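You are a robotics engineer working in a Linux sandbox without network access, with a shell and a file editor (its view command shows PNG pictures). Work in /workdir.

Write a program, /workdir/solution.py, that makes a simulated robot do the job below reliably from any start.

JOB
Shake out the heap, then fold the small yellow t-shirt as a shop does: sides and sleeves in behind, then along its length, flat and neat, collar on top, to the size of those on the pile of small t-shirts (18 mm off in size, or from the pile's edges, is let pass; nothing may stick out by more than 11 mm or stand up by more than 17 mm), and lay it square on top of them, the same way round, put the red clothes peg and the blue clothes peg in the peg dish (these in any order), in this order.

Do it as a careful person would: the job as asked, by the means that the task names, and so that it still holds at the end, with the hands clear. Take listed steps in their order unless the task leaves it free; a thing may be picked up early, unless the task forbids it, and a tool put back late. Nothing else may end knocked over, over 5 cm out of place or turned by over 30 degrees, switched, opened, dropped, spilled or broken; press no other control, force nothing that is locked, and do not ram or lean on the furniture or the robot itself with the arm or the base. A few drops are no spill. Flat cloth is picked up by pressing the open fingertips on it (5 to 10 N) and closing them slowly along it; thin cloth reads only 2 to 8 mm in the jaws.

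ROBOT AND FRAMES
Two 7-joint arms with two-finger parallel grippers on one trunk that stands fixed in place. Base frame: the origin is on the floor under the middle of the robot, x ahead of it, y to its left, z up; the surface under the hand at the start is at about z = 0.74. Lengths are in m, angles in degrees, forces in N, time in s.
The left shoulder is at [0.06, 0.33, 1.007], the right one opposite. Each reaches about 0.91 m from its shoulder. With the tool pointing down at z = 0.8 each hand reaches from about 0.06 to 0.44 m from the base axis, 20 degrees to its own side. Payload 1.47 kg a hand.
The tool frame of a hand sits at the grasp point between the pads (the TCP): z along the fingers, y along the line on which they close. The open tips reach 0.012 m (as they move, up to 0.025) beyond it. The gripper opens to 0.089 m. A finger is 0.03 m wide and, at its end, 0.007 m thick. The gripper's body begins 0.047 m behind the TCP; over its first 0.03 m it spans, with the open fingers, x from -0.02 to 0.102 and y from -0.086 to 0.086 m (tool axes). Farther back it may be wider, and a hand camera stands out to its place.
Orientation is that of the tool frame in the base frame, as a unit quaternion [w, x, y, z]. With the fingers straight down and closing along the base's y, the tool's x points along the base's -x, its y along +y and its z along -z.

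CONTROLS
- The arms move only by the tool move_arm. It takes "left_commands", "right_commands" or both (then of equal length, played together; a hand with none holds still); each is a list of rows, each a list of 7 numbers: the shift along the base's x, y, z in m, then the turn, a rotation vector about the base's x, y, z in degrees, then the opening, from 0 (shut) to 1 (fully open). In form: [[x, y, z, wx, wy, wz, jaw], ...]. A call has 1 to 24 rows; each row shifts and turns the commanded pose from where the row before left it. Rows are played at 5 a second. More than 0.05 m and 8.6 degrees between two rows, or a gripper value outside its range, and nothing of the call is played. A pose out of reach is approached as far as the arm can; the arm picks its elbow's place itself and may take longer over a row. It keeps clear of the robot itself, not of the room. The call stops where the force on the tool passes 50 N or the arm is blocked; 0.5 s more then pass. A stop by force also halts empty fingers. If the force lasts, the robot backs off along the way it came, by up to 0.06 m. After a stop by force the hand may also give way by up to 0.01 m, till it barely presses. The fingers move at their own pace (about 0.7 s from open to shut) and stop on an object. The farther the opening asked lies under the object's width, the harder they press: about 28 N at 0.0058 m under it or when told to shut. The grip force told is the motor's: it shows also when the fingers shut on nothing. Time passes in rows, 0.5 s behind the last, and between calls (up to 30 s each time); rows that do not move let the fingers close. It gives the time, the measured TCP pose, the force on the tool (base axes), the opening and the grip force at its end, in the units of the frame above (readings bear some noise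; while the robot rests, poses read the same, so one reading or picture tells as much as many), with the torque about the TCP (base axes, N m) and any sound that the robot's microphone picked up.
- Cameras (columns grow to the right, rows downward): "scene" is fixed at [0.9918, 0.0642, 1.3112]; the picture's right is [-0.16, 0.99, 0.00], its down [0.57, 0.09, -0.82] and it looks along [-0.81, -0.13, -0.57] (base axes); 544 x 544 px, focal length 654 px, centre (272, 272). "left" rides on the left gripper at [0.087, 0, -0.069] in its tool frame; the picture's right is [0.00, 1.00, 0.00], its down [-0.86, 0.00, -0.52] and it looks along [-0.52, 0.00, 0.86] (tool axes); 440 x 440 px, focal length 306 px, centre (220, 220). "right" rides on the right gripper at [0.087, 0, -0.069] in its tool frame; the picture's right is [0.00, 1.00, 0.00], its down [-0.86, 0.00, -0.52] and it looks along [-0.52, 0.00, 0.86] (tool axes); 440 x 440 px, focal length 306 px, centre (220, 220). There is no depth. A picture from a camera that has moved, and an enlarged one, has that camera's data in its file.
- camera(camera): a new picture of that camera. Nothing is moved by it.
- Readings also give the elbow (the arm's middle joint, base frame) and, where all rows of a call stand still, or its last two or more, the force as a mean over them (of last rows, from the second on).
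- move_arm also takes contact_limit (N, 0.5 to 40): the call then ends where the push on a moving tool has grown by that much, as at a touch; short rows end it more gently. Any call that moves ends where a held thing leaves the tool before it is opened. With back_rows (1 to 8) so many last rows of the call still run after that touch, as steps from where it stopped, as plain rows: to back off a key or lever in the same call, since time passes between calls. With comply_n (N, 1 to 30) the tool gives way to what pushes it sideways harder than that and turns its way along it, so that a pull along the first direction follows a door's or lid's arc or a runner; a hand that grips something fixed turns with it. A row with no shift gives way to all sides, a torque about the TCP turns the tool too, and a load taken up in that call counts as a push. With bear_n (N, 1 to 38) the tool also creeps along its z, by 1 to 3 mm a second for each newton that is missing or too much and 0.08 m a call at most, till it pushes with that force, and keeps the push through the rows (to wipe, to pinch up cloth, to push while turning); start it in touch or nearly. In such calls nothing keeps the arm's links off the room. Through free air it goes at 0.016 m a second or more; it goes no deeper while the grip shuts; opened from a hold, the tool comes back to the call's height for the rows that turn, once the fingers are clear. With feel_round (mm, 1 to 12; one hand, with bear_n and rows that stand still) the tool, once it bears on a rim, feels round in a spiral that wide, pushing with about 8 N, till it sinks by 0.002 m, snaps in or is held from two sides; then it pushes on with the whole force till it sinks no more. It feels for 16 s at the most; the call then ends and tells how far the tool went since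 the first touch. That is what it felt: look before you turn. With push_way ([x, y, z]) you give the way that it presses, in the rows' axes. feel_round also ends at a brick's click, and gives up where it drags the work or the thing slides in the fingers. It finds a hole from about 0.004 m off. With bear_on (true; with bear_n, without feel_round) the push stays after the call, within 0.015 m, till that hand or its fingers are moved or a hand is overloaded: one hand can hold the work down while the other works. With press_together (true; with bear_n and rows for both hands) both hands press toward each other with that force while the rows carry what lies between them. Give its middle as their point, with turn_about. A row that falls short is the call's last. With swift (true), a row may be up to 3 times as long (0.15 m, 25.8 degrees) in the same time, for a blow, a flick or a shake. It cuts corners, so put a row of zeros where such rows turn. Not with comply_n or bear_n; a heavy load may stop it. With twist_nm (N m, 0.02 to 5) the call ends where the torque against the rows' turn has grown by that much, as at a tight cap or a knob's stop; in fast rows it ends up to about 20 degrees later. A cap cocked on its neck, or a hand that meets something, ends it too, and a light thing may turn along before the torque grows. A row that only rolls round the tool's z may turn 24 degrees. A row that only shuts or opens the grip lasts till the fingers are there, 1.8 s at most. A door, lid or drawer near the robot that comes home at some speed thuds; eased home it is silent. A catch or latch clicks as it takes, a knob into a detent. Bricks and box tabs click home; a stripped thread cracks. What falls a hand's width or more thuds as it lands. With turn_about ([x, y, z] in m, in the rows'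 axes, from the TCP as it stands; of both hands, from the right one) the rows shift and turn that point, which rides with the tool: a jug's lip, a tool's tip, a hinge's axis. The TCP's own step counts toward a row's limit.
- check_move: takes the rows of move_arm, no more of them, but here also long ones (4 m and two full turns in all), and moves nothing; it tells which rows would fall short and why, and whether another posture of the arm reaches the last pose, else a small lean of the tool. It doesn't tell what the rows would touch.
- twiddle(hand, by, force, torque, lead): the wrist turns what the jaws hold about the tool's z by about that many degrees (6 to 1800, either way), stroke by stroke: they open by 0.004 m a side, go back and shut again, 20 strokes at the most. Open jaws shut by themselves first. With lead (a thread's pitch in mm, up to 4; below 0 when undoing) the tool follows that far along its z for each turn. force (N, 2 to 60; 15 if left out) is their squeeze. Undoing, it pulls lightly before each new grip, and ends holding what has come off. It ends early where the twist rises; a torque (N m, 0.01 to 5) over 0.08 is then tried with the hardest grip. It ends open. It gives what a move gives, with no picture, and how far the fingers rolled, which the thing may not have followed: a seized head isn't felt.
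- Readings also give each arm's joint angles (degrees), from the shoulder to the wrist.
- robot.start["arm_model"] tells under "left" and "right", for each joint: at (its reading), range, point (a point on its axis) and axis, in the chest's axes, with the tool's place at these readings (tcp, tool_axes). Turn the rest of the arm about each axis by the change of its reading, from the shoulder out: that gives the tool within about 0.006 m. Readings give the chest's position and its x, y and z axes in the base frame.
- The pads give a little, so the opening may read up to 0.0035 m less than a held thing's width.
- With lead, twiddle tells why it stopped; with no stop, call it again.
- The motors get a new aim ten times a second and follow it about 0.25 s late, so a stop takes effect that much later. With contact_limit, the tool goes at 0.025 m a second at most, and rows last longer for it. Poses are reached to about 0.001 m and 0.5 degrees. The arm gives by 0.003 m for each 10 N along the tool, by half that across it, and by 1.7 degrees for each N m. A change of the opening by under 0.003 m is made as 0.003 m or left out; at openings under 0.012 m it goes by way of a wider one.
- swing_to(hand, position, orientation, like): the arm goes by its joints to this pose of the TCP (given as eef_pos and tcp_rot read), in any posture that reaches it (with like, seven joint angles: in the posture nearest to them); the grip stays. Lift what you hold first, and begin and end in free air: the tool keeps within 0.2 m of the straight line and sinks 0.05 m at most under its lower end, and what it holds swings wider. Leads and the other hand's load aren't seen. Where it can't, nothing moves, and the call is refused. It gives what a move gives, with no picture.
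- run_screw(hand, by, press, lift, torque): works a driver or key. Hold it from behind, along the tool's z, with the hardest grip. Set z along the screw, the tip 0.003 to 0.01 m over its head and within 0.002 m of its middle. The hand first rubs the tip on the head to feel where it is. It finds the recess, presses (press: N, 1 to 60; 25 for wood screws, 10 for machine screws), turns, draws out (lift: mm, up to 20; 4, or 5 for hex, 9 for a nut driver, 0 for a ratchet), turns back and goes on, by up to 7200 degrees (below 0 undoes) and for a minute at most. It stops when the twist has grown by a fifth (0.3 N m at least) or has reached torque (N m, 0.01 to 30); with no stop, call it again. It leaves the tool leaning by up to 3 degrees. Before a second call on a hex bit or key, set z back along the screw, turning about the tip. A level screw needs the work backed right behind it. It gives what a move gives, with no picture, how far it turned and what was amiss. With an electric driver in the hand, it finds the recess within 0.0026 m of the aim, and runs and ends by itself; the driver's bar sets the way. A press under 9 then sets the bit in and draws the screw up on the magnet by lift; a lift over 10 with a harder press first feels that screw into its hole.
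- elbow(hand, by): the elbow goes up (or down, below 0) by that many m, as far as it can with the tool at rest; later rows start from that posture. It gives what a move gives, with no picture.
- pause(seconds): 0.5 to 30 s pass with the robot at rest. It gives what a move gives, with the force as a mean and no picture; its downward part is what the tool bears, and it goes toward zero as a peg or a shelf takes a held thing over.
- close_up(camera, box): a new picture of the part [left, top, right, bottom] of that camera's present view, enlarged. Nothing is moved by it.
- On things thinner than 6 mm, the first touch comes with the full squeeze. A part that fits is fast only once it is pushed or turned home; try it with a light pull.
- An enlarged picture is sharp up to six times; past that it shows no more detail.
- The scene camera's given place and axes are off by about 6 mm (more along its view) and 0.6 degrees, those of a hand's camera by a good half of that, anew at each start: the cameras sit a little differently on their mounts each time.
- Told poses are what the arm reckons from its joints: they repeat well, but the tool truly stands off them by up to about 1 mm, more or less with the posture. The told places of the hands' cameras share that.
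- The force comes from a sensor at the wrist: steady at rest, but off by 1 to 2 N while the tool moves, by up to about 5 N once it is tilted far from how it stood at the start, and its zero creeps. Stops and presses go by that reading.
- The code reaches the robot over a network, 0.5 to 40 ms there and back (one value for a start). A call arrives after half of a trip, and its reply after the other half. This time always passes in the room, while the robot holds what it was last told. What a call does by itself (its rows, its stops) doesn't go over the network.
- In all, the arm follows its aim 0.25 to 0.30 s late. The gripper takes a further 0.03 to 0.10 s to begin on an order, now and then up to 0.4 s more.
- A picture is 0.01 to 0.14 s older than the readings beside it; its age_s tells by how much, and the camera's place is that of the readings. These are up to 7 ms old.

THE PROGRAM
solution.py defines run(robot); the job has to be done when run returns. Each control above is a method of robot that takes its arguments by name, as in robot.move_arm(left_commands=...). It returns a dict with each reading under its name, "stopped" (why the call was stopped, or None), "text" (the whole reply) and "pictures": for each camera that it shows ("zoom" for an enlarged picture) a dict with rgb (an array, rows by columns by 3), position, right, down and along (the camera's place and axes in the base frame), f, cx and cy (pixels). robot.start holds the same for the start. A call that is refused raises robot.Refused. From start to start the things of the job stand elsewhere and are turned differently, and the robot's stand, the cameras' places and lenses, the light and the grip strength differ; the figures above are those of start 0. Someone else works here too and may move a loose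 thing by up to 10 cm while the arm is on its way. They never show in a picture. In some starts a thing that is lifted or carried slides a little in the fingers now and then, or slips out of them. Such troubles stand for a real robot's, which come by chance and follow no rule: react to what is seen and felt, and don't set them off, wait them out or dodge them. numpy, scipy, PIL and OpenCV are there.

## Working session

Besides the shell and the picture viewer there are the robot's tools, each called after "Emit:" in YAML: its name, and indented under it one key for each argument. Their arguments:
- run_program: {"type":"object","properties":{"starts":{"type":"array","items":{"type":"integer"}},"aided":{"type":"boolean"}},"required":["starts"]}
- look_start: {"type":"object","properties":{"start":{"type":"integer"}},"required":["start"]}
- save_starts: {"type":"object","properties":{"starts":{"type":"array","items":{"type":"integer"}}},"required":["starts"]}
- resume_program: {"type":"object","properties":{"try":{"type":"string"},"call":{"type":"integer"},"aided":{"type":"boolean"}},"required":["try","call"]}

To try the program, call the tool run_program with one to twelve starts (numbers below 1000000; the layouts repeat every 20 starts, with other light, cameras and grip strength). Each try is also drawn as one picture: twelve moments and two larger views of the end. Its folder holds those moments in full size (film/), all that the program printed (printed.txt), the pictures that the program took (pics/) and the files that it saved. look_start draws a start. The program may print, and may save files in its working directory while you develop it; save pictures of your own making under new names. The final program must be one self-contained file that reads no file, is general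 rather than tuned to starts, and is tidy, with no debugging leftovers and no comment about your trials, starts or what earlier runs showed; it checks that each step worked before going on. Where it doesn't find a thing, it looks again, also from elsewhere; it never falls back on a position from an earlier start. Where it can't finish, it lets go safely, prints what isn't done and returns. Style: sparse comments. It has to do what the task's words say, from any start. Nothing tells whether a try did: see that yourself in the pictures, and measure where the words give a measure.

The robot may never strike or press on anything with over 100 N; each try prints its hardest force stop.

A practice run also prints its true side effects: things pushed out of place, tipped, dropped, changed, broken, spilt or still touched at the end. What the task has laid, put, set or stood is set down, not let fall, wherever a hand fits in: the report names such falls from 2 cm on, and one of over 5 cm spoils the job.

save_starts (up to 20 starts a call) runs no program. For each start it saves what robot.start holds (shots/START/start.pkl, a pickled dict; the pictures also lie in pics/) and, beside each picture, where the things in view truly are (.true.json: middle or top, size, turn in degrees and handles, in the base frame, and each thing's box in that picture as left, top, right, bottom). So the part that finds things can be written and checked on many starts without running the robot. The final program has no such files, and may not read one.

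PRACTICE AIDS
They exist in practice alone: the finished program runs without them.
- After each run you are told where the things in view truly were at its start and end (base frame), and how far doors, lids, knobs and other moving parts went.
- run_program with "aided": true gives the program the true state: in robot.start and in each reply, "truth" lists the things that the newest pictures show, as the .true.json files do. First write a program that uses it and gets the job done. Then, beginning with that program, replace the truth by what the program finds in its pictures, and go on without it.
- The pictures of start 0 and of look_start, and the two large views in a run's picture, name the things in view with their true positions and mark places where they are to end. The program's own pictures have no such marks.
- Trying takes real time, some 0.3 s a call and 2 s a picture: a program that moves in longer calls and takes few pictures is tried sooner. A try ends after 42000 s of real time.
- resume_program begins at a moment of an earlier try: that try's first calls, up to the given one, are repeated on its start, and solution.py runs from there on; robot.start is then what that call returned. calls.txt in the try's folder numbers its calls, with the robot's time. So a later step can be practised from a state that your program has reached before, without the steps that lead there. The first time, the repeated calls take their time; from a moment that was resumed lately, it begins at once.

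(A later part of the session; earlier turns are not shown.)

```bash
cd /workdir; cat w/head.py w/consts.py w/arms.py
```

```text
from itertools import product

import cv2
import numpy as np
from numpy.linalg import norm
from scipy.spatial.transform import Rotation as Rot
from scipy.stats import theilslopes

TABLE = 0.74
HANDS = ('left', 'right')
SHOULDER = {'left': np.array([0.06, 0.33, 1.007]), 'right': np.array([0.06, -0.33, 1.007])}
POSTURE = {'left': [30, 10, 0, 80, 0, 100, 0], 'right': [10, 10, 0, 80, 0, 100, 0]}
FULL = 0.089
NIB = 0.024
UP = np.array([0., 0., 1.])


def unit(v):
    return np.asarray(v, float) / (norm(v) + 1e-12)


def way(degrees):
    return np.array([np.cos(np.radians(degrees)), np.sin(np.radians(degrees))])


def angle(v):
    return np.degrees(np.arctan2(v[1], v[0]))


def wrap(a, period=360):
    return (a + period / 2) % period - period / 2


def leftof(v):
    return np.array([-v[1], v[0]])


def at(xy, height):
    return np.array([xy[0], xy[1], TABLE + height])


def tilt(toward, lean):
    e = way(toward)
    return Rot.from_rotvec(np.radians(lean) * np.array([e[1], -e[0], 0]))


def facing(heading, lean=0.):
    """Fingers down, camera toward heading, fingertips leaning that way."""
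    return tilt(heading, lean) * Rot.from_euler('z', heading, degrees=True) * Rot.from_euler('x', 180, degrees=True)


def azimuth(hand, p):
    return angle(np.asarray(p)[:2] - SHOULDER[hand][:2])


def stretch(hand, nib, rot):
    """Distance from shoulder to wrist that a fingertip pose asks for."""
    z = rot.apply(UP)
    flange = np.asarray(nib) - (0.247 + NIB) * z - SHOULDER[hand]
    return norm(flange - 0.076 * unit(flange - (flange @ z) * z))


def reaching(hand, nib, rot, limit=0.618):
    """The orientation rot, leant away from the shoulder as far as the reach needs."""
    tries = [tilt(azimuth(hand, nib), lean) * rot for lean in range(0, 88, 3)]
    return next((r for r in tries if stretch(hand, nib, r) < limit), min(tries, key=lambda r: stretch(hand, nib, r)))


def stance(hand, xy, heading, least=0):
    """The heading and lean nearest to those asked for that reach a place on the table."""
    own = azimuth(hand, xy)
    for share in np.linspace(0, 1, 11):
        h = heading + (own - heading) * share
        for lean in range(least, max(least, int(16 + 32 * share)) + 1, 2):
            if stretch(hand, at(xy, 0.03), facing(h, lean)) < 0.625:
                return h, lean
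    return own, 48


def natural(hand, xy, heading):
    """The heading or its opposite, whichever is easier on the wrist."""
    return azimuth(hand, xy) + wrap(heading - azimuth(hand, xy), 180)


def span(hand, xy):
    return norm(np.asarray(xy)[:2] - SHOULDER[hand][:2])


def heading_of(rot):
    return angle(rot.apply([0, 1, 0])) + 90


def abreast(u, roll=0.):
    """Orientations for two hands side by side that close along u, their tips leaning that way by roll."""
    return {hand: tilt(angle(u), roll) * facing(angle(u) - 90, lean) for hand, lean in zip(HANDS, (22, -4))}


def axes(u):
    return np.array([u, leftof(u)])


def pusher(xy, normal, lean, roll):
    """The pose in which the fingers touch the pile's edge at xy: tips first if lean is above 0, and shut if rolled."""
    cos, sin = way(abs(lean))
    height = 0.003 + 0.015 * sin + 0.0001 * abs(roll)
    back = 0.015 * cos if lean > 0 else (0.015 + (0.035 - height) * sin) / cos
    rot = facing(normal + 180 * (lean <= 0), abs(lean)) * Rot.from_euler('x', roll, degrees=True)
    return at(xy - back * way(normal), height) + (0 if roll else 0.012) * rot.apply(UP), rot, 0. if roll else 1.


def corners(middle, u, length, width):
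    return np.array([middle + a * length / 2 * u + b * width / 2 * leftof(u) for a, b in ((1, 1), (1, -1), (-1, -1), (-1, 1))])


def around(xy, r):
    return [xy] + [xy + r * way(a) for a in (0, 90, -90, 180)]


def cheapest(cost, *ranges):
    return min(product(*ranges), key=lambda choice: cost(*choice))


def beyond(*excesses):
    return sum(max(0, e) for e in excesses)




PILE = 0.041
PRESS = 5
PEG_LEAN = 15
STEPS = 9
HOLD = 0.07
DEPTH = 0.03
ROLL = 22
LINE = way(-42)
WAIST = np.linspace(0.05, 0.22, 12)
SIDE = np.linspace(0.03, 0.4, 20)
OUTLINE = (0, 0.175), (0.14, 0.175), (0.27, 0.205), (0.36, 0.22), (0.43, 0.18)
ARC = (0, 0.03, 0), (0.23, 0.012, 0.3), (0.6, 0.012, 0.35), (0.9, 0.016, 0.15), (1, 0.016, 0)
HEM_ARC = (0, 0.035), (0.23, 0.165), (0.6, 0.19), (0.82, 0.125), (0.92, 0.075), (1, 0.024)
RETREAT = (0.001, 0.0015), (0.003, 0.0035), (0.011, 0.0065), (0.031, 0.027), (0.031, 0.07)
THICK = 0.0052
SLACK = {'left': {1: 0.004, -1: 0.02}, 'right': {1: 0.03, -1: 0.04}}
HULL = np.array([(x, side * y, z) for x, y, z in ((0.016, 0.028, 0), (-0.016, 0.028, 0), (0, 0.048, -0.04), (0.02, 0.072, -0.071),
                                                  (-0.02, 0.072, -0.071), (0.102, 0.025, -0.075), (-0.035, 0, -0.1)) for side in (1, -1)])
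DODGES = sorted(product(np.arange(0, 0.15, 0.007), (0, 25, -25, 55, -55), (0, 26)), key=lambda d: d[0] + 0.0003 * (abs(d[1]) + d[2]))
BACKWARD = sorted(product((0, -7, -14), (0, 15, -15, 28, -28)), key=lambda t: abs(t[1]) - 2 * t[0])


class Unfinished(Exception):
    pass


class Arms:
    """Moves the hands; places are those of the shut fingertips."""

    def __init__(self, robot):
        self.robot = robot
        self.now = robot.start
        self.jaw = {h: 1. for h in HANDS}
        self.grip = {}
        self.room = None

    def rot(self, hand):
        return Rot.from_quat(np.roll(self.now[hand + '_tcp_rot'], -1))

    def nib(self, hand):
        return np.array(self.now[hand + '_eef_pos']) + NIB * self.rot(hand).apply(UP)

    def force(self, hand):
        return np.array(self.now[hand + '_force'])

    def holding(self, hands):
        return [h for h in hands if self.now[h + '_width'] > 0.0009]

    def there(self, hand, nib, slack=0.012):
        return norm(self.nib(hand) - nib) < slack

    def play(self, rows, **options):
        for i in range(0, len(next(iter(rows.values()))), 24):
            part = {h + '_commands': np.array(r[i:i + 24], float).tolist() for h, r in rows.items()}
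            self.now = self.robot.move_arm(**part, **options)
            for h in rows:
                self.jaw[h] = part[h + '_commands'][-1][6]
            if self.now['stopped']:
                return False
        return True

    def move(self, paths, step=0.048, **options):
        """paths: for each hand a list of (nib, orientation, opening); what is left out stays."""
        last = {h: (self.nib(h), self.rot(h), self.jaw[h]) for h in paths}
        rows = {h: [] for h in paths}
        turn = 8.4 * min(2.5, max(1, step / 0.048))
        for stops in zip(*paths.values()):
            legs, n = {}, 1
            for h, stop in zip(paths, stops):
                p0, r0, j0 = last[h]
                p1, r1, j1 = last[h] = [*stop, *last[h][len(stop):]]
                spin = (r1 * r0.inv()).as_rotvec(degrees=True)
                shift = p1 - p0 - NIB * (r1.apply(UP) - r0.apply(UP))
                n = max(n, int(np.ceil(max(norm(shift) / step, norm(spin) / turn) - 1e-6)))
                legs[h] = shift, spin, j0, j1
            for h, (shift, spin, j0, j1) in legs.items():
                rows[h] += [[*shift / n, *spin / n, j] for j in np.linspace(j0, j1, n + 1)[1:]]
        return self.play(rows, swift=step > 0.049, **options)

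    def swing(self, hand, nib, rot):
        self.now = self.robot.swing_to(hand=hand, position=(nib - NIB * rot.apply(UP)).tolist(),
                                       orientation=np.roll(rot.as_quat(), 1).tolist(), like=POSTURE[hand])

    def askew(self, hand):
        """How far the elbow has strayed sideways from above the line between shoulder and wrist."""
        wrist = self.nib(hand) - 0.27 * self.rot(hand).apply(UP)
        return abs((self.now[hand + '_elbow'] - SHOULDER[hand])[:2] @ leftof(way(azimuth(hand, wrist))))

    def travel(self, poses):
        """Takes empty hands to (nib, orientation, opening), clear of what lies on the table."""
        def path(hand):
            start, (nib, rot, jaw) = self.nib(hand), poses[hand]
            turn = (rot * self.rot(hand).inv()).as_rotvec()
            vias = [(np.maximum(start + share * (nib - start), [-1, -2, TABLE + 0.135]), Rot.from_rotvec(share * turn) * self.rot(hand))
                    for share in (0.2, 0.85)]
            return vias + [(nib, rot, jaw)]
        for hands in (list(poses), *([h] for h in poses)):
            hands = [h for h in hands if not self.there(h, poses[h][0], 0.02) or self.jaw[h] != poses[h][2]
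                     or (poses[h][1] * self.rot(h).inv()).magnitude() > 0.08]
            if hands:
                self.move({h: path(h) for h in hands}, 0.11)
        for hand in poses:
            if self.askew(hand) > 0.1 or self.now[hand + '_elbow'][1] > SHOULDER['left'][1] + 0.04:
                self.raise_elbow(hand)
        return all(self.there(h, poses[h][0], 0.02) for h in poses)

    def raise_elbow(self, hand):
        try:
            self.now = self.robot.elbow(hand=hand, by=0.2)
        except self.robot.Refused:
            pass

    def above(self, hand, nib):
        rot = reaching(hand, nib, self.grip[hand])
        return next(nib + z * UP for z in np.arange(0, 0.2, 0.01) if self.room.hand_gap(nib + z * UP, rot) > 0.002 or z > 0.11)

    def carry(self, paths, step=0.048):
        """Takes held cloth through places, above what stands there; tells whether every hand still holds it."""
        paths = {h: [self.above(h, p) for p in path] for h, path in paths.items()}
        for _ in range(3):
            self.move({h: [(p, reaching(h, p, self.grip[h])) for p in path] for h, path in paths.items()}, step)
            if len(self.holding(paths)) < len(paths):
                return False
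            if all(self.there(h, path[-1], 0.02) for h, path in paths.items()) \
                    or any(word in (self.now['stopped'] or '') for word in ('force', 'blocked')):
                break
            passed = min(np.argmin(norm(np.array(path) - self.nib(h), axis=1)) for h, path in paths.items())
            paths = {h: path[min(passed + 1, len(path) - 1):] for h, path in paths.items()}
        return True

    def pinch(self, targets, width=0.04, lift=0.03):
        """Picks up flat cloth; targets: for each hand a place and an orientation."""
        if not all(targets.values()):
            return False
        poses = {}
        short = NIB + 0.030 - np.sqrt(0.055 ** 2 - (width / 2 - 0.0089) ** 2)
        for h, (nib, rot) in targets.items():
            self.grip[h] = rot
            rise = np.abs(rot.inv().apply(UP)[:2]) @ (0.012, width / 2)
            poses[h] = nib + (0.002 + rise) * UP + short * rot.apply(UP), rot
        if not self.travel({h: (p + 0.07 * UP, r, width / FULL) for h, (p, r) in poses.items()}):
            return False
        self.move({h: [(p + z * UP, r) for z in (0.04, 0.018, 0.004, 0)] for h, (p, r) in poses.items()})
        if not all(self.there(h, p, 0.014) for h, (p, r) in poses.items()):
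            self.release(targets)
            return False
        rows = {}
        for h in targets:
            trim = np.clip((self.force(h)[2] - 5) * 0.0003, -0.0015, 0.006)
            rock = 0.0012 * way(heading_of(self.grip[h]))
            rows[h] = [[*rock * (-1) ** k, trim * (k == 0), 0, 0, 0, width / FULL * max(0, 1 - (k + 1) / 4)]
                       for k in range(8)] + [[0, 0, lift / 3, 0, 0, 0, 0], [0, 0, lift * 2 / 3, 0, 0, 0, 0]]
        self.play(rows)
        if len(self.holding(targets)) < len(targets):
            self.move({h: [(np.r_[self.nib(h)[:2], p[2] + 0.008],)] for h, (p, r) in poses.items()})
            self.release(targets)
            return False
        return True

    def scoop(self, edges, u):
        """Slides a finger of each hand under an edge of folded cloth, along u; tells whether all layers are held."""
        rots = abreast(u, ROLL)
        self.grip.update(abreast(u))

        def stop(hand, deep, width, z):
            rise = np.abs(rots[hand].inv().apply(UP)[:2]) @ (0.013, width / 2 + 0.007)
            return at(edges[hand] + deep * u, rise + z), rots[hand], width / FULL

        if not self.travel({h: stop(h, 0.012, 0.05, 0.07) for h in edges}):
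            return False
        free = {h: self.force(h)[2] for h in edges}
        self.move({h: [stop(h, 0.012, 0.05, z) for z in (0.04, 0.018, 0.004, -0.001)] for h in edges})
        if all(self.there(h, stop(h, 0.012, 0.05, 0)[0], 0.008) for h in edges):
            low = {h: np.clip((self.force(h)[2] - free[h] - 3) * 0.0003, -0.002, 0.002) - 0.001 for h in edges}
            self.move({h: [stop(h, *stage, low[h]) for stage in np.linspace((0.012, 0.05), (DEPTH, 0.01), 7)]
                       + [(*stop(h, DEPTH, 0.01, low[h])[:2], 0.)] * 3 for h in edges})
            if all(self.now[h + '_width'] > THICK for h in edges):
                return True
        self.release(edges, -u)
        return False

    def release(self, hands, away=np.zeros(2)):
        def path(hand):
            nibs = [self.nib(hand) + [*far * away, up] for far, up in RETREAT]
            return [(nib, reaching(hand, nib, self.rot(hand), 0.624), 0.3) for nib in nibs]
        self.move({h: path(h) for h in hands})

    def shake(self, hands, size):
        self.play({h: [[0, 0, -size, 0, 0, 0, 0], [0] * 7, [0, 0, size, 0, 0, 0, 0], [0] * 7] * 2 for h in hands},
                  swift=True)
        return len(self.holding(hands)) == len(hands)
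```

```bash
cd /workdir; cat w/job.py
```

```text
class Job:
    def __init__(self, robot):
        self.robot, self.arms = robot, Arms(robot)
        self.steps = self.gaze = 0
        self.rest = {'left': (np.array([0.6, 0.27, 1.06]), facing(0), 1.),
                     'right': (np.array([0.45, -0.28, 1.24]), facing(0, 33), 1.)}
        self.things = {height: np.zeros(GN, 'u1') for height in (0.012, 0.03, 0.1)}
        self.pile_home = self.load = None

    # Looking

    def look(self, height=0.005):
        return View(self.robot.camera(camera='right')['pictures']['right'], height)

    def peek(self, xy, height, distance):
        """A view from straight above a place."""
        rot = facing(self.gaze, 31.3)
        nib = at(xy - 0.05 * distance * way(self.gaze), height + distance) - rot.apply([0.087, 0, -0.069 - NIB])
        self.arms.travel({'right': (nib, reaching('right', nib, rot), 1.)})
        return self.look(height)

    def find(self, name, pick, places, height, distance=0.4):
        """Looks from place to place until a thing lies in the middle of the view."""
        for xy in places:
            for _ in range(3):
                self.view = self.peek(np.asarray(xy, float), height, distance)
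                thing = pick(self.view)
                if thing is None:
                    break
                if norm(thing.centre - xy) < 0.12 * distance:
                    return thing
                xy = thing.centre
        raise Unfinished(f'{name} was not found')

    def park(self, hands=HANDS):
        self.arms.travel({h: self.rest[h] for h in hands})
        for hand in hands:
            joints = self.arms.now[hand + '_joint angles']
            if not self.arms.there(hand, self.rest[hand][0], 0.03) or np.abs(np.subtract(joints, POSTURE[hand])).max() > 80:
                self.arms.swing(hand, *self.rest[hand][:2])

    def let_go(self):
        """Sets down what the hands hold and draws them back."""
        arms = self.arms
        for hand in HANDS:
            if arms.jaw[hand] < 0.2 and arms.holding([hand]):
                arms.move({hand: [(at(arms.nib(hand), 0.01),)]}, 0.02, contact_limit=5)
            arms.release([hand])
        arms.travel(self.rest)

    def home(self):
        """Takes both hands back and looks at the shirt."""
        self.park()
        self.view = self.look()
        self.note(self.view)
        self.shirt = self.view.shirt() or self.find('the yellow t-shirt', View.shirt, around(self.base + [0.2, 0], 0.2), 0.005, 0.55)
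        self.arms.room = self.chart()

    def note(self, view):
        """Adds the dish and the pegs to the things that are kept clear of."""
        for colour, height, least, most in (('teal', 0.03, 0.002, 0.02), ('blue', 0.012, 0.0003, 0.003), ('red', 0.012, 0.0003, 0.003)):
            for thing in view.things(colour, least, most):
                if thing.centre[0] > self.edge and thing.centre[1] > self.pile[1] + 0.2:
                    self.things[height] |= thing.mask

    def chart(self, *places):
        """The room that is left by the things, by the pile and by further places for the pile."""
        piles = [filled(corners(*pose, *self.size)) for pose in ((self.pile, self.pile_axis), *places)]
        return Room({**self.things, PILE: np.max(piles, 0)})

    def find_pile(self, places):
        if self.load:
            middle, u, *_ = self.packet(places[0], angle(self.pile_axis) + self.load[1], PILE)
            self.pile_axis = way(angle(u) - self.load[1])
            self.pile = middle - self.load[0] @ axes(self.pile_axis)
        else:
            top = self.find('the pile', lambda v: next(iter(v.things('green', 0.01)), None), places, PILE - 0.004)
            self.pile, self.pile_axis, *size = top.frame(0)
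            if not self.pile_home:
                self.size = np.add(size, (0.025, 0.016))
        self.arms.room = self.chart()
        say('pile', self.pile, angle(self.pile_axis), self.size)

    def packet(self, near, guess, base=0.):
        """Middle, axis (from fold to collar), length and width of the folded shirt."""
        self.shirt = self.find('the folded t-shirt', View.shirt, around(near, 0.2), base + 0.012)
        middle, u, _, width = self.shirt.frame(guess)
        along = (self.shirt.edge - middle)[np.abs((self.shirt.edge - middle) @ leftof(u)) < 0.075] @ u
        back, front = np.median(along[along < 0]), np.percentile(along[along > 0], 95)
        say('packet', middle + (front + back) / 2 * u, angle(u), front - back, width)
        return middle + (front + back) / 2 * u, u, front - back, width

    def survey(self):
        for hand in HANDS:
            self.arms.swing(hand, *self.rest[hand][:2])
        heap = self.find('the yellow t-shirt', View.shirt, around(np.array([0.5, -0.27]), 0.22), 0.005, 0.56)
        views = [self.view] + [self.peek(np.array([x, heap.centre[1] + y]), 0.005, 0.52) for x, y in ((0.61, 0.15), (0.69, 0.24))]
        self.edge = views[0].table_edge(heap.centre)
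        self.find_pile([b.centre for b in views[0].things('green', 0.004)[:1]] + around(heap.centre - [0, 0.35], 0.2))
        for mask in tall_things(views[1:]):
            self.things[0.1] |= mask
        for view in views[:2]:
            self.note(view)
        self.arms.room = self.chart()
        self.base, self.bearing = self.site()
        self.rest['left'][0][:] = 0.56, self.base[1] + 0.44, 1.02
        self.rest['right'][0][:2] = self.base + [0.05, -0.03]
        say('survey', heap.centre, self.edge, self.base, angle(self.bearing))
        self.home()

    # Choosing places

    def site(self):
        """Where the shirt is to lie flat: the middle of its hem, and its axis."""
        def pose(y, turn):
            return np.array([max(0.385, self.edge + 0.018 + 0.175 * abs(way(turn)[1])), y]), way(turn)

        def cost(y, turn):
            origin, u = pose(y, turn)
            spot = lambda along, out, height=0.: at(origin + along * u + out * leftof(u), height)
            crowded = beyond(*(0.035 - self.arms.room.gap(spot(along, side * out)) for along, out in OUTLINE for side in (1, -1)),
                             0.01 - self.arms.room.gap([spot(along, 0.27, 0.07) for along in (0.33, 0.39)]))
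            strained = beyond(span('left', spot(0, -0.16)) - 0.82, spot(0, 0.175)[1] + 0.06,
                              norm(spot(0.43, 0.16, 0.41) - SHOULDER['left']) - 0.895)
            return crowded + strained + 0.1 * abs(y + 0.24) + 0.0005 * abs(turn)
        return pose(*cheapest(cost, np.arange(-0.36, -0.15, 0.01), range(-15, 16, 3)))

    def stand(self, hand, xy, heading, least=0):
        """The pinch nearest to that asked for at which the hand fits between the other things."""
        frame = axes(self.pile_axis)
        inner = self.pile + np.clip(frame @ (xy - self.pile), 0.04 - self.size / 2, self.size / 2 - 0.04) @ frame
        if norm(inner - xy) < 0.07 and norm(self.shirt.points - inner, axis=1).min() < RES:
            return at(inner, PILE), facing(*stance(hand, inner, heading, least))
        for shift, turn, lean in DODGES:
            nib = at(np.maximum(xy + shift * unit(self.shirt.centre - xy), [self.edge + 0.02, -2]), 0)
            rot = facing(*stance(hand, nib, heading + turn, max(least, lean)))
            if self.arms.room.hand_gap(nib, rot) > 0.007:
                say('  stand', hand, xy, shift, turn, lean)
                return nib, rot

    def strain(self, middle, u):
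        """By how much a pile at that place is out of reach of two hands that lay the shirt on it."""
        left = middle + HOLD * leftof(u)
        return beyond(span('left', left + 0.11 * u) - 0.84, span('left', left - 0.14 * u) - 0.865,
                      0.32 - span('right', middle - HOLD * leftof(u) - 0.14 * u))

    def berth(self):
        """Places and axes for the pile and, beside it, for the folded shirt, where both hands reach them."""
        def pile_cost(x, y, turn):
            shift, spin = [x, y] - self.pile, turn - angle(self.pile_axis)
            return norm(shift) + 0.6 * abs(shift @ way(turn - spin / 2)) + 0.002 * abs(spin) + 0.02 * beyond(abs(spin) - 170 * norm(shift)) \
                + 20 * self.strain(np.array([x, y]), way(turn)) + 2 * beyond(y + 0.46)

        def shirt_cost(x, y, turn):
            middle, u = np.array([x, y]), way(turn)
            hands = {h: at(middle - 0.11 * u + side * HOLD * leftof(u), 0.015) for h, side in zip(HANDS, (1, -1))}
            outline = corners(middle, u, *self.size)
            outline = np.vstack([outline + share * (np.roll(outline, 1, 0) - outline) for share in (0, 0.25, 0.5, 0.75)])
            return 0.05 * norm(middle - self.shirt.centre) + 0.0003 * abs(turn - pile_turn) + beyond(
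                0.03 - room.gap(np.c_[outline, np.full(16, TABLE)]), span('left', middle + 0.066 * way(32)) - 0.775,
                0.43 - span('right', hands['right']), *(0.012 - room.hand_gap(hands[h], rot) for h, rot in abreast(u, ROLL).items()))
        *pile, pile_turn = cheapest(pile_cost, self.edge + np.arange(0.115, 0.35, 0.015), np.arange(-0.6, -0.35, 0.01), range(0, 31, 5))
        room = self.chart((np.array(pile), way(pile_turn)))
        *shirt, shirt_turn = cheapest(shirt_cost, np.arange(max(0.52, self.edge + 0.16), 0.7, 0.015), np.arange(-0.28, -0.1, 0.01), (0, 10, 20, 30))
        say('berth', np.array(pile), pile_turn, np.array(shirt), shirt_turn, shirt_cost(*shirt, shirt_turn))
        return (np.array(pile), pile_turn), (np.array(shirt), shirt_turn + 180)

    # Shaking out

    def trail(self, hand):
        """Lays the hanging shirt down in a line that ends near the robot, to the left."""
        end, length = self.base + [0.04, 0.17], 0.55 if hand == 'right' else 0.25
        self.arms.grip[hand] = facing(-20)
        if self.arms.carry({hand: [at(end + length * LINE, 0.6)]}, 0.08):
            self.arms.carry({hand: [at(end + (length - 0.05) * LINE, 0.54), at(end + 0.03 * LINE, 0.05), at(end, 0.012)]}, 0.06)
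        self.arms.release([hand])

    def shake_out(self, corner, bite):
        arms = self.arms
        xy, out = self.shirt.inside(corner, bite)
        hand = 'right' if stretch('right', at(xy, 0.03), facing(azimuth('right', xy), 44)) < 0.625 else 'left'
        if not arms.pinch({hand: self.stand(hand, xy, natural(hand, xy, angle(out)))}, 0.045):
            return None
        held = arms.carry({hand: [at(arms.nib(hand), 0.2)]}, 0.1)
        arms.grip[hand] = facing(0)
        if held and arms.carry({hand: [at(self.base + [0.18, -0.06 if hand == 'right' else 0.08], 0.62)]}, 0.1) \
                and arms.shake([hand], 0.09):
            self.trail(hand)
            return 'line'
        arms.release([hand])
        return 'heap'

    def landing(self, middle, across, gap):
        """The place nearest to middle at which both hands come down clear of other things."""
        def cost(*shift):
            total = norm(shift)
            for hand, side in zip(HANDS, (-1, 1)):
                nib = at(middle + shift + side * across * gap / 2, 0.012)
                total += 8 * beyond(0.015 - self.arms.room.hand_gap(nib, reaching(hand, nib, self.arms.grip[hand])), span(hand, nib) - 0.84)
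            return total
        return middle if cost(0, 0) == 0 else middle + cheapest(cost, (-0.03, 0, 0.03), np.arange(-0.08, 0.05, 0.02))

    def spread(self, tips, bite, middle, across, drag, hang, travel):
        """Holds the shirt taut by two corners, shakes it and lays it down, the hands ending at middle."""
        arms = self.arms
        spots = [self.shirt.inside(tip, bite)[0] for tip in tips]
        grips = {h: self.stand(h, xy, natural(h, xy, angle(spots[1] - spots[0]))) for h, xy in zip(HANDS, spots)}
        if not all(grip and span(h, grip[0]) < 0.86 for h, grip in grips.items()):
            return 'heap'
        line = grips['right'][0] - grips['left'][0]
        if norm(line) < 0.22:
            return 'heap'
        if not arms.pinch(grips):
            return None
        for h in HANDS:
            arms.grip[h] = facing(np.clip(wrap(heading_of(arms.grip[h]) + angle(across) - angle(line)), -130, 110))
        gap = min(norm(line) - 0.03, 0.41)

        def both(stops, step=0.048):
            return arms.carry({h: [at(xy + side * across * gap / 2, z) for xy, z in stops]
                               for h, side in zip(HANDS, (-1, 1))}, step)

        room = next((t for t in np.arange(travel, 0.2, -0.01)
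                     if norm(at(middle - t * drag - across * gap / 2, hang) - SHOULDER['left']) < 0.895), 0.2)
        fling = drag[0] < 0 and room < travel - 0.015
        high = [(middle - (room - (0.2 if fling else 0.13 * (drag[0] < 0))) * drag, hang + 0.07)]
        held, pull = both(high, 0.08), 0
        for _ in range(7):
            pull = (arms.force('left') - arms.force('right'))[:2] @ across / 2
            if not held or pull > 0.9:
                break
            gap += 0.016
            held = both(high)
        gap -= max(0, pull - 1) * 0.004
        end = self.landing(middle, across, gap) if drag[0] > 0 else middle
        begin = end - room * drag
        say('gap', gap, pull, 'travel', room, fling, end - middle)
        down = [(end - 0.04 * drag, 0.04), (end, 0.012)]
        held = held and arms.shake(HANDS, 0.06)
        if held and fling:
            # Where the arms are too short, the shirt is swung forward and set down at the end of its swing.
            swing = [(0.137, 0.07), (0.078, 0.07), (0.02, 0.07), (0.012, 0.04), (0.025, -0.015)]
            held = both([(begin + back * drag, hang + z) for back, z in swing] + down, 0.07)
        elif held:
            held = both([(begin, hang + 0.02)]) and both([(begin + 0.01 * drag, hang)] + down, 0.055)
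        if held:
            arms.release(HANDS)
            return 'spread'
        keeper = arms.holding(HANDS)[:1]
        self.park([h for h in HANDS if h not in keeper])
        for hand in keeper:
            self.trail(hand)
        return 'line' if keeper else 'heap'

    def align(self, side, stations, expected):
        """Moves the shirt's axis so that one flank lies at the expected distance from it."""
        seen = self.shirt.flank(self.origin, self.axis, side, stations)
        if (seen < 0).sum() < len(seen) / 2:
            slope, shift = theilslopes(side * (seen - expected)[seen > 0], stations[seen > 0], method='joint')[:2]
            self.origin = self.origin + shift * leftof(self.axis)
            self.axis = unit(self.axis + slope * leftof(self.axis))

    def extent(self):
        """Moves the origin to the hem and tells how far the collar lies from it."""
        along, across = (self.shirt.edge - self.origin) @ self.axis, (self.shirt.edge - self.origin) @ leftof(self.axis)
        near = along[(np.abs(across) < 0.08) & (along < along.mean())]
        hem = np.median(near) if len(near) else along.min()
        self.origin = self.origin + hem * self.axis
        return along.max() - hem

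    def lies_flat(self, hem):
        """Sets the shirt's axis from its hem and tells whether it lies open and flat."""
< truncated lines 275-395 >
... share) * (0.012 - back) + share * (collar - 0.018 - 2 * skew[h])) * u, z) for share, z in stops]
                    for h, xy in hem.items()}

        if arms.carry(paths(HEM_ARC[:1]), 0.035) and arms.carry(paths(HEM_ARC[1:4]), 0.04):
            spots = (GRID[opened(self.look().yellow, 0.004) > 0] - hem['right']) @ axes(u).T
            seen = spots[np.abs(spots[:, 1]) < 0.035, 0].max(initial=0) + skew['right']
            say('  back', back, 'collar', collar, 'seen', seen, 'skew', skew)
            collar = seen if abs(seen - collar) < 0.04 else collar
        self.lay_over(paths(HEM_ARC[4:]), 0.03, u)

    def fold_length(self):
        for attempt in range(4):
            sides = [self.shirt.flank(self.origin, self.axis, side, SIDE) for side in (1, -1)]
            self.align(1, SIDE, np.mean(sides, 0))
            length, u = self.extent(), self.axis
            say('strip', self.origin, angle(u), length, np.sum(sides, 0))
            if length < 0.33 or attempt == 3:
                return length < 0.33
            hem = self.end_of(self.origin + 0.1 * u, u)
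            if hem and self.arms.pinch({h: (at(hem[h] + 0.012 * u, 0), rot) for h, rot in abreast(u).items()}, lift=0.015):
                self.hem_over(hem, length)
            self.home()

    def fold(self):
        """Folds the flat shirt; gives the result's middle, axis, length and width."""
        if self.fold_side(1):
            self.align(1, SIDE, self.crease(SIDE))
            if self.fold_side(-1) and self.fold_length():
                return self.packet(self.shirt.centre, angle(self.axis))

    # Stacking

    def slide(self, middle, goal, turn, base=0.):
        """Presses the open fingertips of both hands on the folded shirt, and moves and turns it where it lies."""
        arms = self.arms

        def stop(hand, share, z):
            v = way(76 + turn * (share - 0.5)) * (1 if hand == 'left' else -1)
            nib = at(middle + share * (goal - middle) + 0.066 * v, base + z)
            return nib, reaching(hand, nib + 0.02 * UP, facing(angle(v)), 0.628)

        if not arms.travel({h: (*stop(h, 0, 0.07), 1.) for h in HANDS}):
            return
        arms.move({h: [stop(h, 0, z) for z in (0.04, 0.02, 0.008, 0.002)] for h in HANDS})
        low = {h: arms.nib(h)[2] - TABLE - base - np.clip((PRESS - arms.force(h)[2]) * 0.0012, -0.003, 0.005) for h in HANDS}
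        arms.move({h: [stop(h, share, low[h]) for share in (0, 0, *np.linspace(0.1, 1, 10))] for h in HANDS}, bear_n=PRESS)
        arms.move({h: [(arms.nib(h) + z * UP,) for z in (0.02, 0.065)] for h in HANDS})

    def turn_round(self, packet, goal, wanted):
        """Turns the folded shirt clockwise until its axis points the wanted way, and brings it to a place."""
        for attempt in range(4):
            middle, u = packet[:2]
            turn = (wanted - angle(u) - 40) % 360 - 320
            if abs(turn) < 10 + 2 * attempt and norm(goal - middle) < 0.02:
                break
            steps = max(1, np.ceil(-turn / 88))
            place_next = np.array([goal[0], middle[1] + (goal[1] - middle[1]) / steps])
            self.slide(middle, place_next, turn / steps)
            self.park(['left'])
            packet = self.packet(place_next, angle(u) + turn / steps)
        return packet

    def plan_push(self, goal, wanted):
        """The push on an edge of the pile that takes it nearest to a place and axis: its lean and its stops."""
        shift, turn = goal - self.pile, wrap(wanted - angle(self.pile_axis))
        shares, plans = np.linspace(0, 1, 5), []
        for quarter, skew in product(range(4), range(-24, 25, 6)):
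            normal, depth, spin = angle(self.pile_axis) + 90 * quarter, self.size[quarter % 2] / 2, turn
            for _ in range(2):
                far = max(0.003, shift @ way(normal + skew + spin / 2))
                spin = np.clip(turn, -4 - 200 * far, 4 + 200 * far)
            middles = self.pile + far * (shares * way(normal + skew + spin * shares / 2)).T
            aside = -depth * np.tan(np.radians(skew)) - 0.0064 * np.radians(spin) / max(far, 0.05)
            stops = [(m - depth * way(a) + aside * leftof(way(a)), a) for m, a in zip(middles, normal + spin * shares)]
            options = [(16, 0)] * bool(abs(wrap(normal - azimuth('right', stops[0][0]))) < 110) + BACKWARD
            tilts = next((t for t in options if all(0.16 < stretch('right', *pusher(*s, *t)[:2]) < 0.614 for s in stops[::4])), None)
            if tilts:
                cost = norm(goal - middles[-1]) + 0.0015 * abs(turn - spin) + 0.0001 * abs(skew) + 0.0004 * beyond(abs(tilts[1]), -tilts[0])
                plans.append((cost, tilts, stops, middles[-1], spin))
        return min(plans, key=lambda plan: plan[0])[1:]

    def push_pile(self, goal, wanted):
        arms = self.arms
        tilts, stops, expected, spin = self.plan_push(goal, wanted)
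        say('push', tilts, stops[0], 'to', expected, angle(self.pile_axis) + spin)
        for clear in (0.02, 0.045):
            (start, rot, jaw), (end, _, _) = (pusher(xy - clear * way(a), a, *tilts) for xy, a in stops[::4])
            if not arms.travel({'right': (start + 0.1 * UP, rot, jaw)}):
                break
            arms.move({'right': [(start + 0.045 * UP, rot)]})
            if arms.move({'right': [(start, rot)]}, 0.02, contact_limit=6):
                self.pile_home = self.pile_home or (self.pile, angle(self.pile_axis))
                arms.move({'right': [pusher(*stop, *tilts) for stop in stops] + [(end + 0.003 * UP,), (end + 0.1 * UP,)]}, 0.025)
                self.pile, self.pile_axis = expected, way(angle(self.pile_axis) + spin)
                break
        self.find_pile(around(self.pile, 0.2))

    def restore_pile(self):
        """Pushes the pile back to where it stood."""
        if not self.pile_home:
            return
        goal, wanted = self.pile_home
        self.park(['left'])
        self.find_pile(around(self.pile, 0.2))
        for attempt in range(6):
            off = norm(goal - self.pile)
            if max(off, 0.002 * abs(wanted - angle(self.pile_axis))) < 0.007 + 0.003 * attempt:
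                break
            self.push_pile(goal + (off > 0.07) * np.array([-0.006, 0.025]), wanted)
        if norm(goal - self.pile) > 0.04:
            raise Unfinished('the pile is not back in its place')
        self.pile_home = None

    def lay_on_pile(self, middle, u, length):
        """Lifts the held open end of the folded shirt and turns the shirt over onto the pile, fold first."""
        arms, ahead, drop = self.arms, self.pile_axis, length - DEPTH
        spots = {h: axes(u) @ (arms.nib(h)[:2] - middle) for h in HANDS}
        high = PILE + drop + 0.025
        lift = {h: [at(middle + (spot + [far, 0]) @ axes(u), z) for far, z in ((0.02, 0.07), (0.07, 0.16), (0.12, high))]
                for h, spot in spots.items()}
        ends = {h: self.pile + spot * [-1, 1] @ axes(ahead) for h, spot in spots.items()}
        starts = {h: at(xy - (drop + 0.012) * ahead, high) for h, xy in ends.items()}
        arc = (drop - 0.008, drop - 0.005), (0.6 * drop, 0.7 * drop), (0.2 * drop, 0.33 * drop), (0.012, 0.035), (0, 0.016)
        if arms.carry(lift, 0.04):
            arms.grip.update(abreast(ahead))
            if arms.carry({h: [p + share * (lift[h][-1] - p) for share in (0.12, 0.03, 0)] for h, p in starts.items()}, 0.045) and \
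                    arms.carry({h: [at(xy - back * ahead, PILE + z) for back, z in arc] for h, xy in ends.items()}, 0.035):
                arms.release(HANDS, ahead)
                return True
        for hand in arms.holding(HANDS):
            self.park([h for h in HANDS if h != hand])
            self.trail(hand)
        return False

    def misfit(self):
        """Looks at the shirt on the pile; tells how far its edges lie beyond the pile's: near, right, far and left."""
        self.park(['left'])
        middle, u, *size = self.packet(self.pile, angle(self.pile_axis), PILE)
        self.load = axes(self.pile_axis) @ (middle - self.pile), wrap(angle(u) - angle(self.pile_axis))
        spots = (self.shirt.edge - self.pile) @ axes(self.pile_axis).T
        edges = np.r_[-np.percentile(spots, 3, 0), np.percentile(spots, 97, 0)] - np.tile(self.size / 2, 2)
        say('RESULT', edges, self.load, np.array(size))
        return edges

    def stack(self, packet):
        """Brings the pile within reach of both hands and lays the shirt on it; gives the worst edge's error."""
        self.find_pile(around(self.pile, 0.2))
        berth, beside = self.berth()
        packet = self.turn_round(packet, *beside)
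        for _ in range(6):
            if self.strain(self.pile, self.pile_axis) < 0.012 and self.pile[0] > self.edge + 0.08:
                break
            self.push_pile(*berth)
        for _ in range(4):
            middle, u, length, _ = packet = self.packet(packet[0], angle(packet[1]))
            edges = self.end_of(middle, -u)
            if edges and self.arms.scoop(edges, -u):
                break
            self.park(['left'])
        else:
            return np.inf
        if not self.lay_on_pile(middle, -u, length):
            return np.inf
        edges = self.misfit()
        for attempt in range(3):
            off, turn = (edges[2:] - edges[:2]) / 2 @ axes(self.pile_axis), self.load[1]
            if norm(off) < 0.006 + 0.002 * attempt and abs(turn) < 3 + attempt or norm(off) > 0.06:
                break
            self.slide(self.pile + off, self.pile, -turn, PILE)
            edges = self.misfit()
        return np.abs(edges).max()

    def do_shirt(self):
        state = 'heap'
        for tries_left in (2, 1, 0):
            self.flatten(state)
            packet, worst = self.fold(), np.inf
            if packet and np.abs(packet[2:] - self.size).max() < (0.022 if tries_left else 0.06):
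                worst = self.stack(packet)
            if worst < 0.02 or not tries_left:
                break
            for miss in range(5):
                self.home()
                state = self.shake_out(self.shirt.tip(way(60 + 30 * miss)), 0.02)
                if state:
                    self.load = None
                    break
            self.restore_pile()
            self.home()
            state = state or 'heap'
        if worst >= 0.02:
            raise Unfinished('the t-shirt does not lie neatly folded on the pile')

    # Pegs

    def peg_grip(self, view, colour, xy, heading):
        """The place and opening at which the fingers fit beside a peg."""
        others = [b.mask for kind in ('red', 'blue', 'teal') if kind != colour for b in view.things(kind, 0.0003, 0.02)]
        room, u = Room({0.03: np.max(others + [np.zeros(GN, 'u1')], 0)}), way(heading)

        def cost(along, across, width):
            tips = corners(xy + along * u + across * leftof(u), u, 0.03, width + 0.016)
            tips = np.vstack([tips, (tips + tips[::-1]) / 2])
            return 3 * beyond(0.006 - room.gap([at(p, 0) for p in tips])) + 0.4 * abs(along) + abs(across) - width / 2
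        along, across, width = cheapest(cost, (0, 0.008, -0.008), np.linspace(-0.006, 0.006, 7), (0.045, 0.039, 0.033))
        return xy + along * u + across * leftof(u), width, along

    def put_peg(self, colour, side):
        arms = self.arms
        beside = np.array([self.edge + 0.2, self.base[1] + 0.33])

        def pick(kind, least, most):
            return lambda view: min((b for b in view.things(kind, least, most) if b.centre[1] > self.base[1] - 0.1
                                     and b.centre[0] > self.edge), key=lambda b: norm(b.centre - beside), default=None)

        find_peg, find_dish = pick(colour, 0.0004, 0.003), pick('teal', 0.005, 0.02)
        middle, lying = beside + [0.04, 0], beside - [0.1, 0]
        for attempt in range(7):
            middle, u, length, width = self.find('the peg dish', find_dish, [middle] + around(beside, 0.2), 0.027, 0.3).frame(0)
            u = u if length > width else way(natural('right', middle, angle(u) + 90))
            peg = find_peg(View(self.view.pic, 0.012))
            if peg and np.abs([u, leftof(u)] @ (peg.centre - middle)).max() < 0.035:
                return
            if attempt == 6:
                raise Unfinished(f'the {colour} peg is not in the dish')
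            peg = self.find(f'the {colour} peg', find_peg, [peg.centre if peg else lying] + around(beside, 0.2), 0.008, 0.24)
            lying, heading = peg.centre, natural('right', peg.centre, angle(peg.long_axis()))
            rot = facing(heading, PEG_LEAN)
            xy, opening, along = self.peg_grip(self.view, colour, lying, heading)
            if not arms.travel({'right': (at(xy, 0.06), rot, opening / FULL)}):
                continue
            close = find_peg(self.look(0.008))
            if close is None or norm(close.centre - lying) > 0.015:
                continue
            xy = xy + (close.centre - lying) / 2
            say('peg', colour, lying, close.centre, xy, heading, opening, 'dish', middle, angle(u))
            arms.move({'right': [(at(xy, 0.03), rot)]})
            arms.move({'right': [(at(xy, 0.001), rot)]}, 0.01, contact_limit=4)
            low = arms.nib('right')[2] - TABLE
            if low < 0.009:
                arms.play({'right': [[0, 0, 0.0015, 0, 0, 0, 0.33], [0, 0, 0, 0, 0, 0, 0.1], [0, 0, 0, 0, 0, 0, 0.1]]})
            arms.move({'right': [(at(xy, 0.043), rot)]}, 0.025)
            grip = arms.now['right_width']
            if low > 0.009 or not 0.0095 < grip < 0.026:
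                arms.move({'right': [(at(xy, low + 0.008), rot), (at(xy, low + 0.008), rot, 0.4), (at(xy, 0.07), rot)]})
                continue
            goal, turned = middle + side * 0.012 * leftof(u) + along * u, facing(*stance('right', middle, angle(u), PEG_LEAN))
            if arms.move({'right': [(at(goal, 0.043), turned)]}, 0.035) and arms.there('right', at(goal, 0.043)):
                arms.move({'right': [(at(goal, low + 0.001), turned)]}, 0.01, contact_limit=3)
                if arms.nib('right')[2] - TABLE > low + 0.019:
                    arms.move({'right': [(at(goal, 0.043), turned), (at(xy, 0.043), rot), (at(xy, low + 0.003), rot)]}, 0.03)
            arms.play({'right': [[0, 0, z, 0, 0, 0, (grip + 0.008) / FULL] for z in (0, 0, 0.004, 0.015, 0.03)]})

    def do_pegs(self):
        self.rest['left'], self.gaze = (np.array([0.68, 0.27, 1.22]), facing(0, 45), 1.), 45
        self.park(['left'])
        self.put_peg('red', -1)
        self.put_peg('blue', 1)


def run(robot):
    job = Job(robot)
    undone = []
    for step in (job.survey, job.do_shirt, job.restore_pile, job.do_pegs, job.park):
        try:
            step()
        except (Unfinished, robot.Refused) as trouble:
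            undone.append(str(trouble))
            job.let_go()
            if step == job.survey:
                break
    print('Not done: ' + '; '.join(undone) if undone else 'Done.')
```

```bash
cd /workdir; sed -n 250,380p w/job.py
```

```text
            return 'spread'
        keeper = arms.holding(HANDS)[:1]
        self.park([h for h in HANDS if h not in keeper])
        for hand in keeper:
            self.trail(hand)
        return 'line' if keeper else 'heap'

    def align(self, side, stations, expected):
        """Moves the shirt's axis so that one flank lies at the expected distance from it."""
        seen = self.shirt.flank(self.origin, self.axis, side, stations)
        if (seen < 0).sum() < len(seen) / 2:
            slope, shift = theilslopes(side * (seen - expected)[seen > 0], stations[seen > 0], method='joint')[:2]
            self.origin = self.origin + shift * leftof(self.axis)
            self.axis = unit(self.axis + slope * leftof(self.axis))

    def extent(self):
        """Moves the origin to the hem and tells how far the collar lies from it."""
        along, across = (self.shirt.edge - self.origin) @ self.axis, (self.shirt.edge - self.origin) @ leftof(self.axis)
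        near = along[(np.abs(across) < 0.08) & (along < along.mean())]
        hem = np.median(near) if len(near) else along.min()
        self.origin = self.origin + hem * self.axis
        return along.max() - hem

    def lies_flat(self, hem):
        """Sets the shirt's axis from its hem and tells whether it lies open and flat."""
        shirt = self.shirt
        self.origin, self.axis = np.mean(hem, 0), leftof(unit(hem[1] - hem[0]))
        for _ in range(2):
            sides = [shirt.flank(self.origin, self.axis, side, WAIST) for side in (1, -1)]
            self.half = np.median(np.mean(sides, 0))
            self.align(1, WAIST, np.mean(sides, 0))
        length = self.extent()
        points = shirt.points - self.origin
        collar = points[points @ self.axis > length - 0.03].mean(0)
        askew = collar @ leftof(self.axis)
        sleeves = min(shirt.flank(self.origin, self.axis, side, np.linspace(0.3, 0.38, 5)).max() for side in (1, -1))
        self.axis = unit(self.axis + 0.6 * askew / length * leftof(self.axis))
        say('flat', self.origin, angle(self.axis), 'area', shirt.area, 'len', length, 'half', self.half, 'askew', askew, 'sleeves', sleeves)
        return shirt.area > 0.153 and length > 0.44 and abs(askew) < 0.03 and sleeves > self.half + 0.008

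    def flatten(self, state):
        """Works the shirt open until it lies flat, back up, with the hem toward the robot."""
        misses = lays = lines = 0
        while True:
            shirt, bite = self.shirt, 0.011 + 0.008 * misses
            hem = None if state in ('heap', 'line') else shirt.hem()
            flat = hem and self.lies_flat(hem)
            face_up = hem and (self.view.motif() & (cv2.erode(shirt.mask, disc(0.06)) > 0)).sum() > 80 and (flat or lays)
            say('STATE', state, 'hem', hem, 'flat', flat, 'face_up', face_up, 'area', shirt.area)
            if flat and not face_up and norm(self.origin - self.base) < 0.05 and self.axis @ self.bearing > 0.97:
                return
            self.steps += 1
            if self.steps > STEPS:
                raise Unfinished('the t-shirt would not lie flat')
            slant = way(-76)
            by_sleeves = np.array([max(0.67, self.edge + 0.38), self.base[1] - 0.01]), slant, leftof(slant), 0.31, 0.33
            if face_up:
                done = self.shake_out(shirt.tip(way(-70)), bite)
            elif hem and lays < 3:
                u = self.bearing
                done = self.spread(hem, bite + 0.006, self.base + 0.012 * u, -leftof(u), -u, 0.41, 0.43)
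                done = 'laid' if done == 'spread' else done
            elif state == 'line':
                done = self.spread([shirt.tip(-LINE), shirt.tip(LINE)], bite, *by_sleeves)
            elif state == 'spread' and np.ptp(shirt.edge @ leftof(slant)) > 0.21:
                done = self.spread([shirt.tip(-slant), shirt.tip(way(-128))], bite, *by_sleeves)
                done = 'again' if done == 'spread' else done
            elif state == 'heap':
                done = self.shake_out(shirt.flap() if shirt.area < 0.045 else shirt.tip(way(100)), bite + 0.012)
            else:
                done = self.shake_out(shirt.tip(way(-76 if lines % 3 == 2 else 104)), bite)
                lines += done is not None
            misses = (misses + 1) % 4 if done is None else 0
            lays = lays + 1 if done == 'laid' else lays if done is None else 0
            state = done or state
            self.home()

    # Folding

    def crease(self, along):
        """How far from the shirt's axis a side is folded; the hem half is narrower, to hide behind the front."""
        return self.size[1] / 2 - 0.006 + 0.008 * along / 0.42

    def excess(self, side):
        out = self.shirt.flank(self.origin, self.axis, side, SIDE) - self.crease(SIDE)
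        return out[SIDE < 0.13].max(), out[SIDE > 0.27].max()

    def lay_over(self, paths, step, away):
        arms = self.arms
        if not arms.carry(paths, step):
            for hand in arms.holding(paths):
                arms.carry({hand: paths[hand][-2:]}, step)
        arms.release(paths, away)

    def fold_side(self, side):
        """Folds one side in: the left hand takes the hem's corner and the right hand the sleeve."""
        for attempt in range(4):
            hem_out, sleeve_out = self.excess(side)
            say('side', side, self.origin, angle(self.axis), 'excess', hem_out, sleeve_out)
            if max(hem_out, sleeve_out) < 0.03 or attempt == 3:
                return max(hem_out, sleeve_out) < 0.03
            origin, u, v = self.origin, self.axis, side * leftof(self.axis)
            rim = self.shirt.edge
            along = (rim - origin) @ u
            grips = {}
            if hem_out >= 0.03:
                xy = rim[np.argmax(np.where(along < 0.08, rim @ (v - 0.7 * u), -9))] - 0.011 * v + 0.015 * u
                grips['left'] = self.stand('left', xy, angle(u) - (12 if side > 0 else 50), 44)
            if sleeve_out >= 0.03:
                xy = rim[np.argmax(np.where(along > 0.27, rim @ (v + 0.25 * u), -9))] - 0.014 * v - 0.008 * u
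                grips['right'] = self.stand('right', xy, angle(u) + 12 * (side > 0))
            # The first fold also draws the shirt over, so that the left hand gets to its other side.
            need = np.clip(1.1 * (span('left', origin - 0.16 * v) - 0.8), 0, 0.045) * (side > 0 and len(grips) == 2)
            if self.arms.pinch(grips, lift=0.015):
                paths = {}
                for hand, (nib, rot) in grips.items():
                    along, out = (nib[:2] - origin) @ u, (nib[:2] - origin) @ v
                    pull = next((p for p in np.linspace(need, 0, 6) if self.arms.room.hand_gap(nib + [*p * v, 0.03], rot) > 0.004), 0)
                    start, end = out + pull - 0.004, pull + 2 * self.crease(along) - out + SLACK[hand][side]
                    say('  fold', hand, along, out, pull, end)
                    paths[hand] = [at(origin + along * u + (start + (end - start) * share) * v,
                                      z + rise * (start - end) + (nib[2] - TABLE) * (share < 0.3)) for share, z, rise in ARC]
                self.lay_over(paths, 0.035, -v)
            self.home()
            self.align(-side, *((WAIST, self.half) if side > 0 else (SIDE, self.crease(SIDE))))
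            self.extent()

    def end_of(self, middle, u):
        """For each hand a place on an end of the folded shirt; u leads from that end into the cloth."""
        places = {}
        for hand, side in zip(HANDS, (1, -1)):
```

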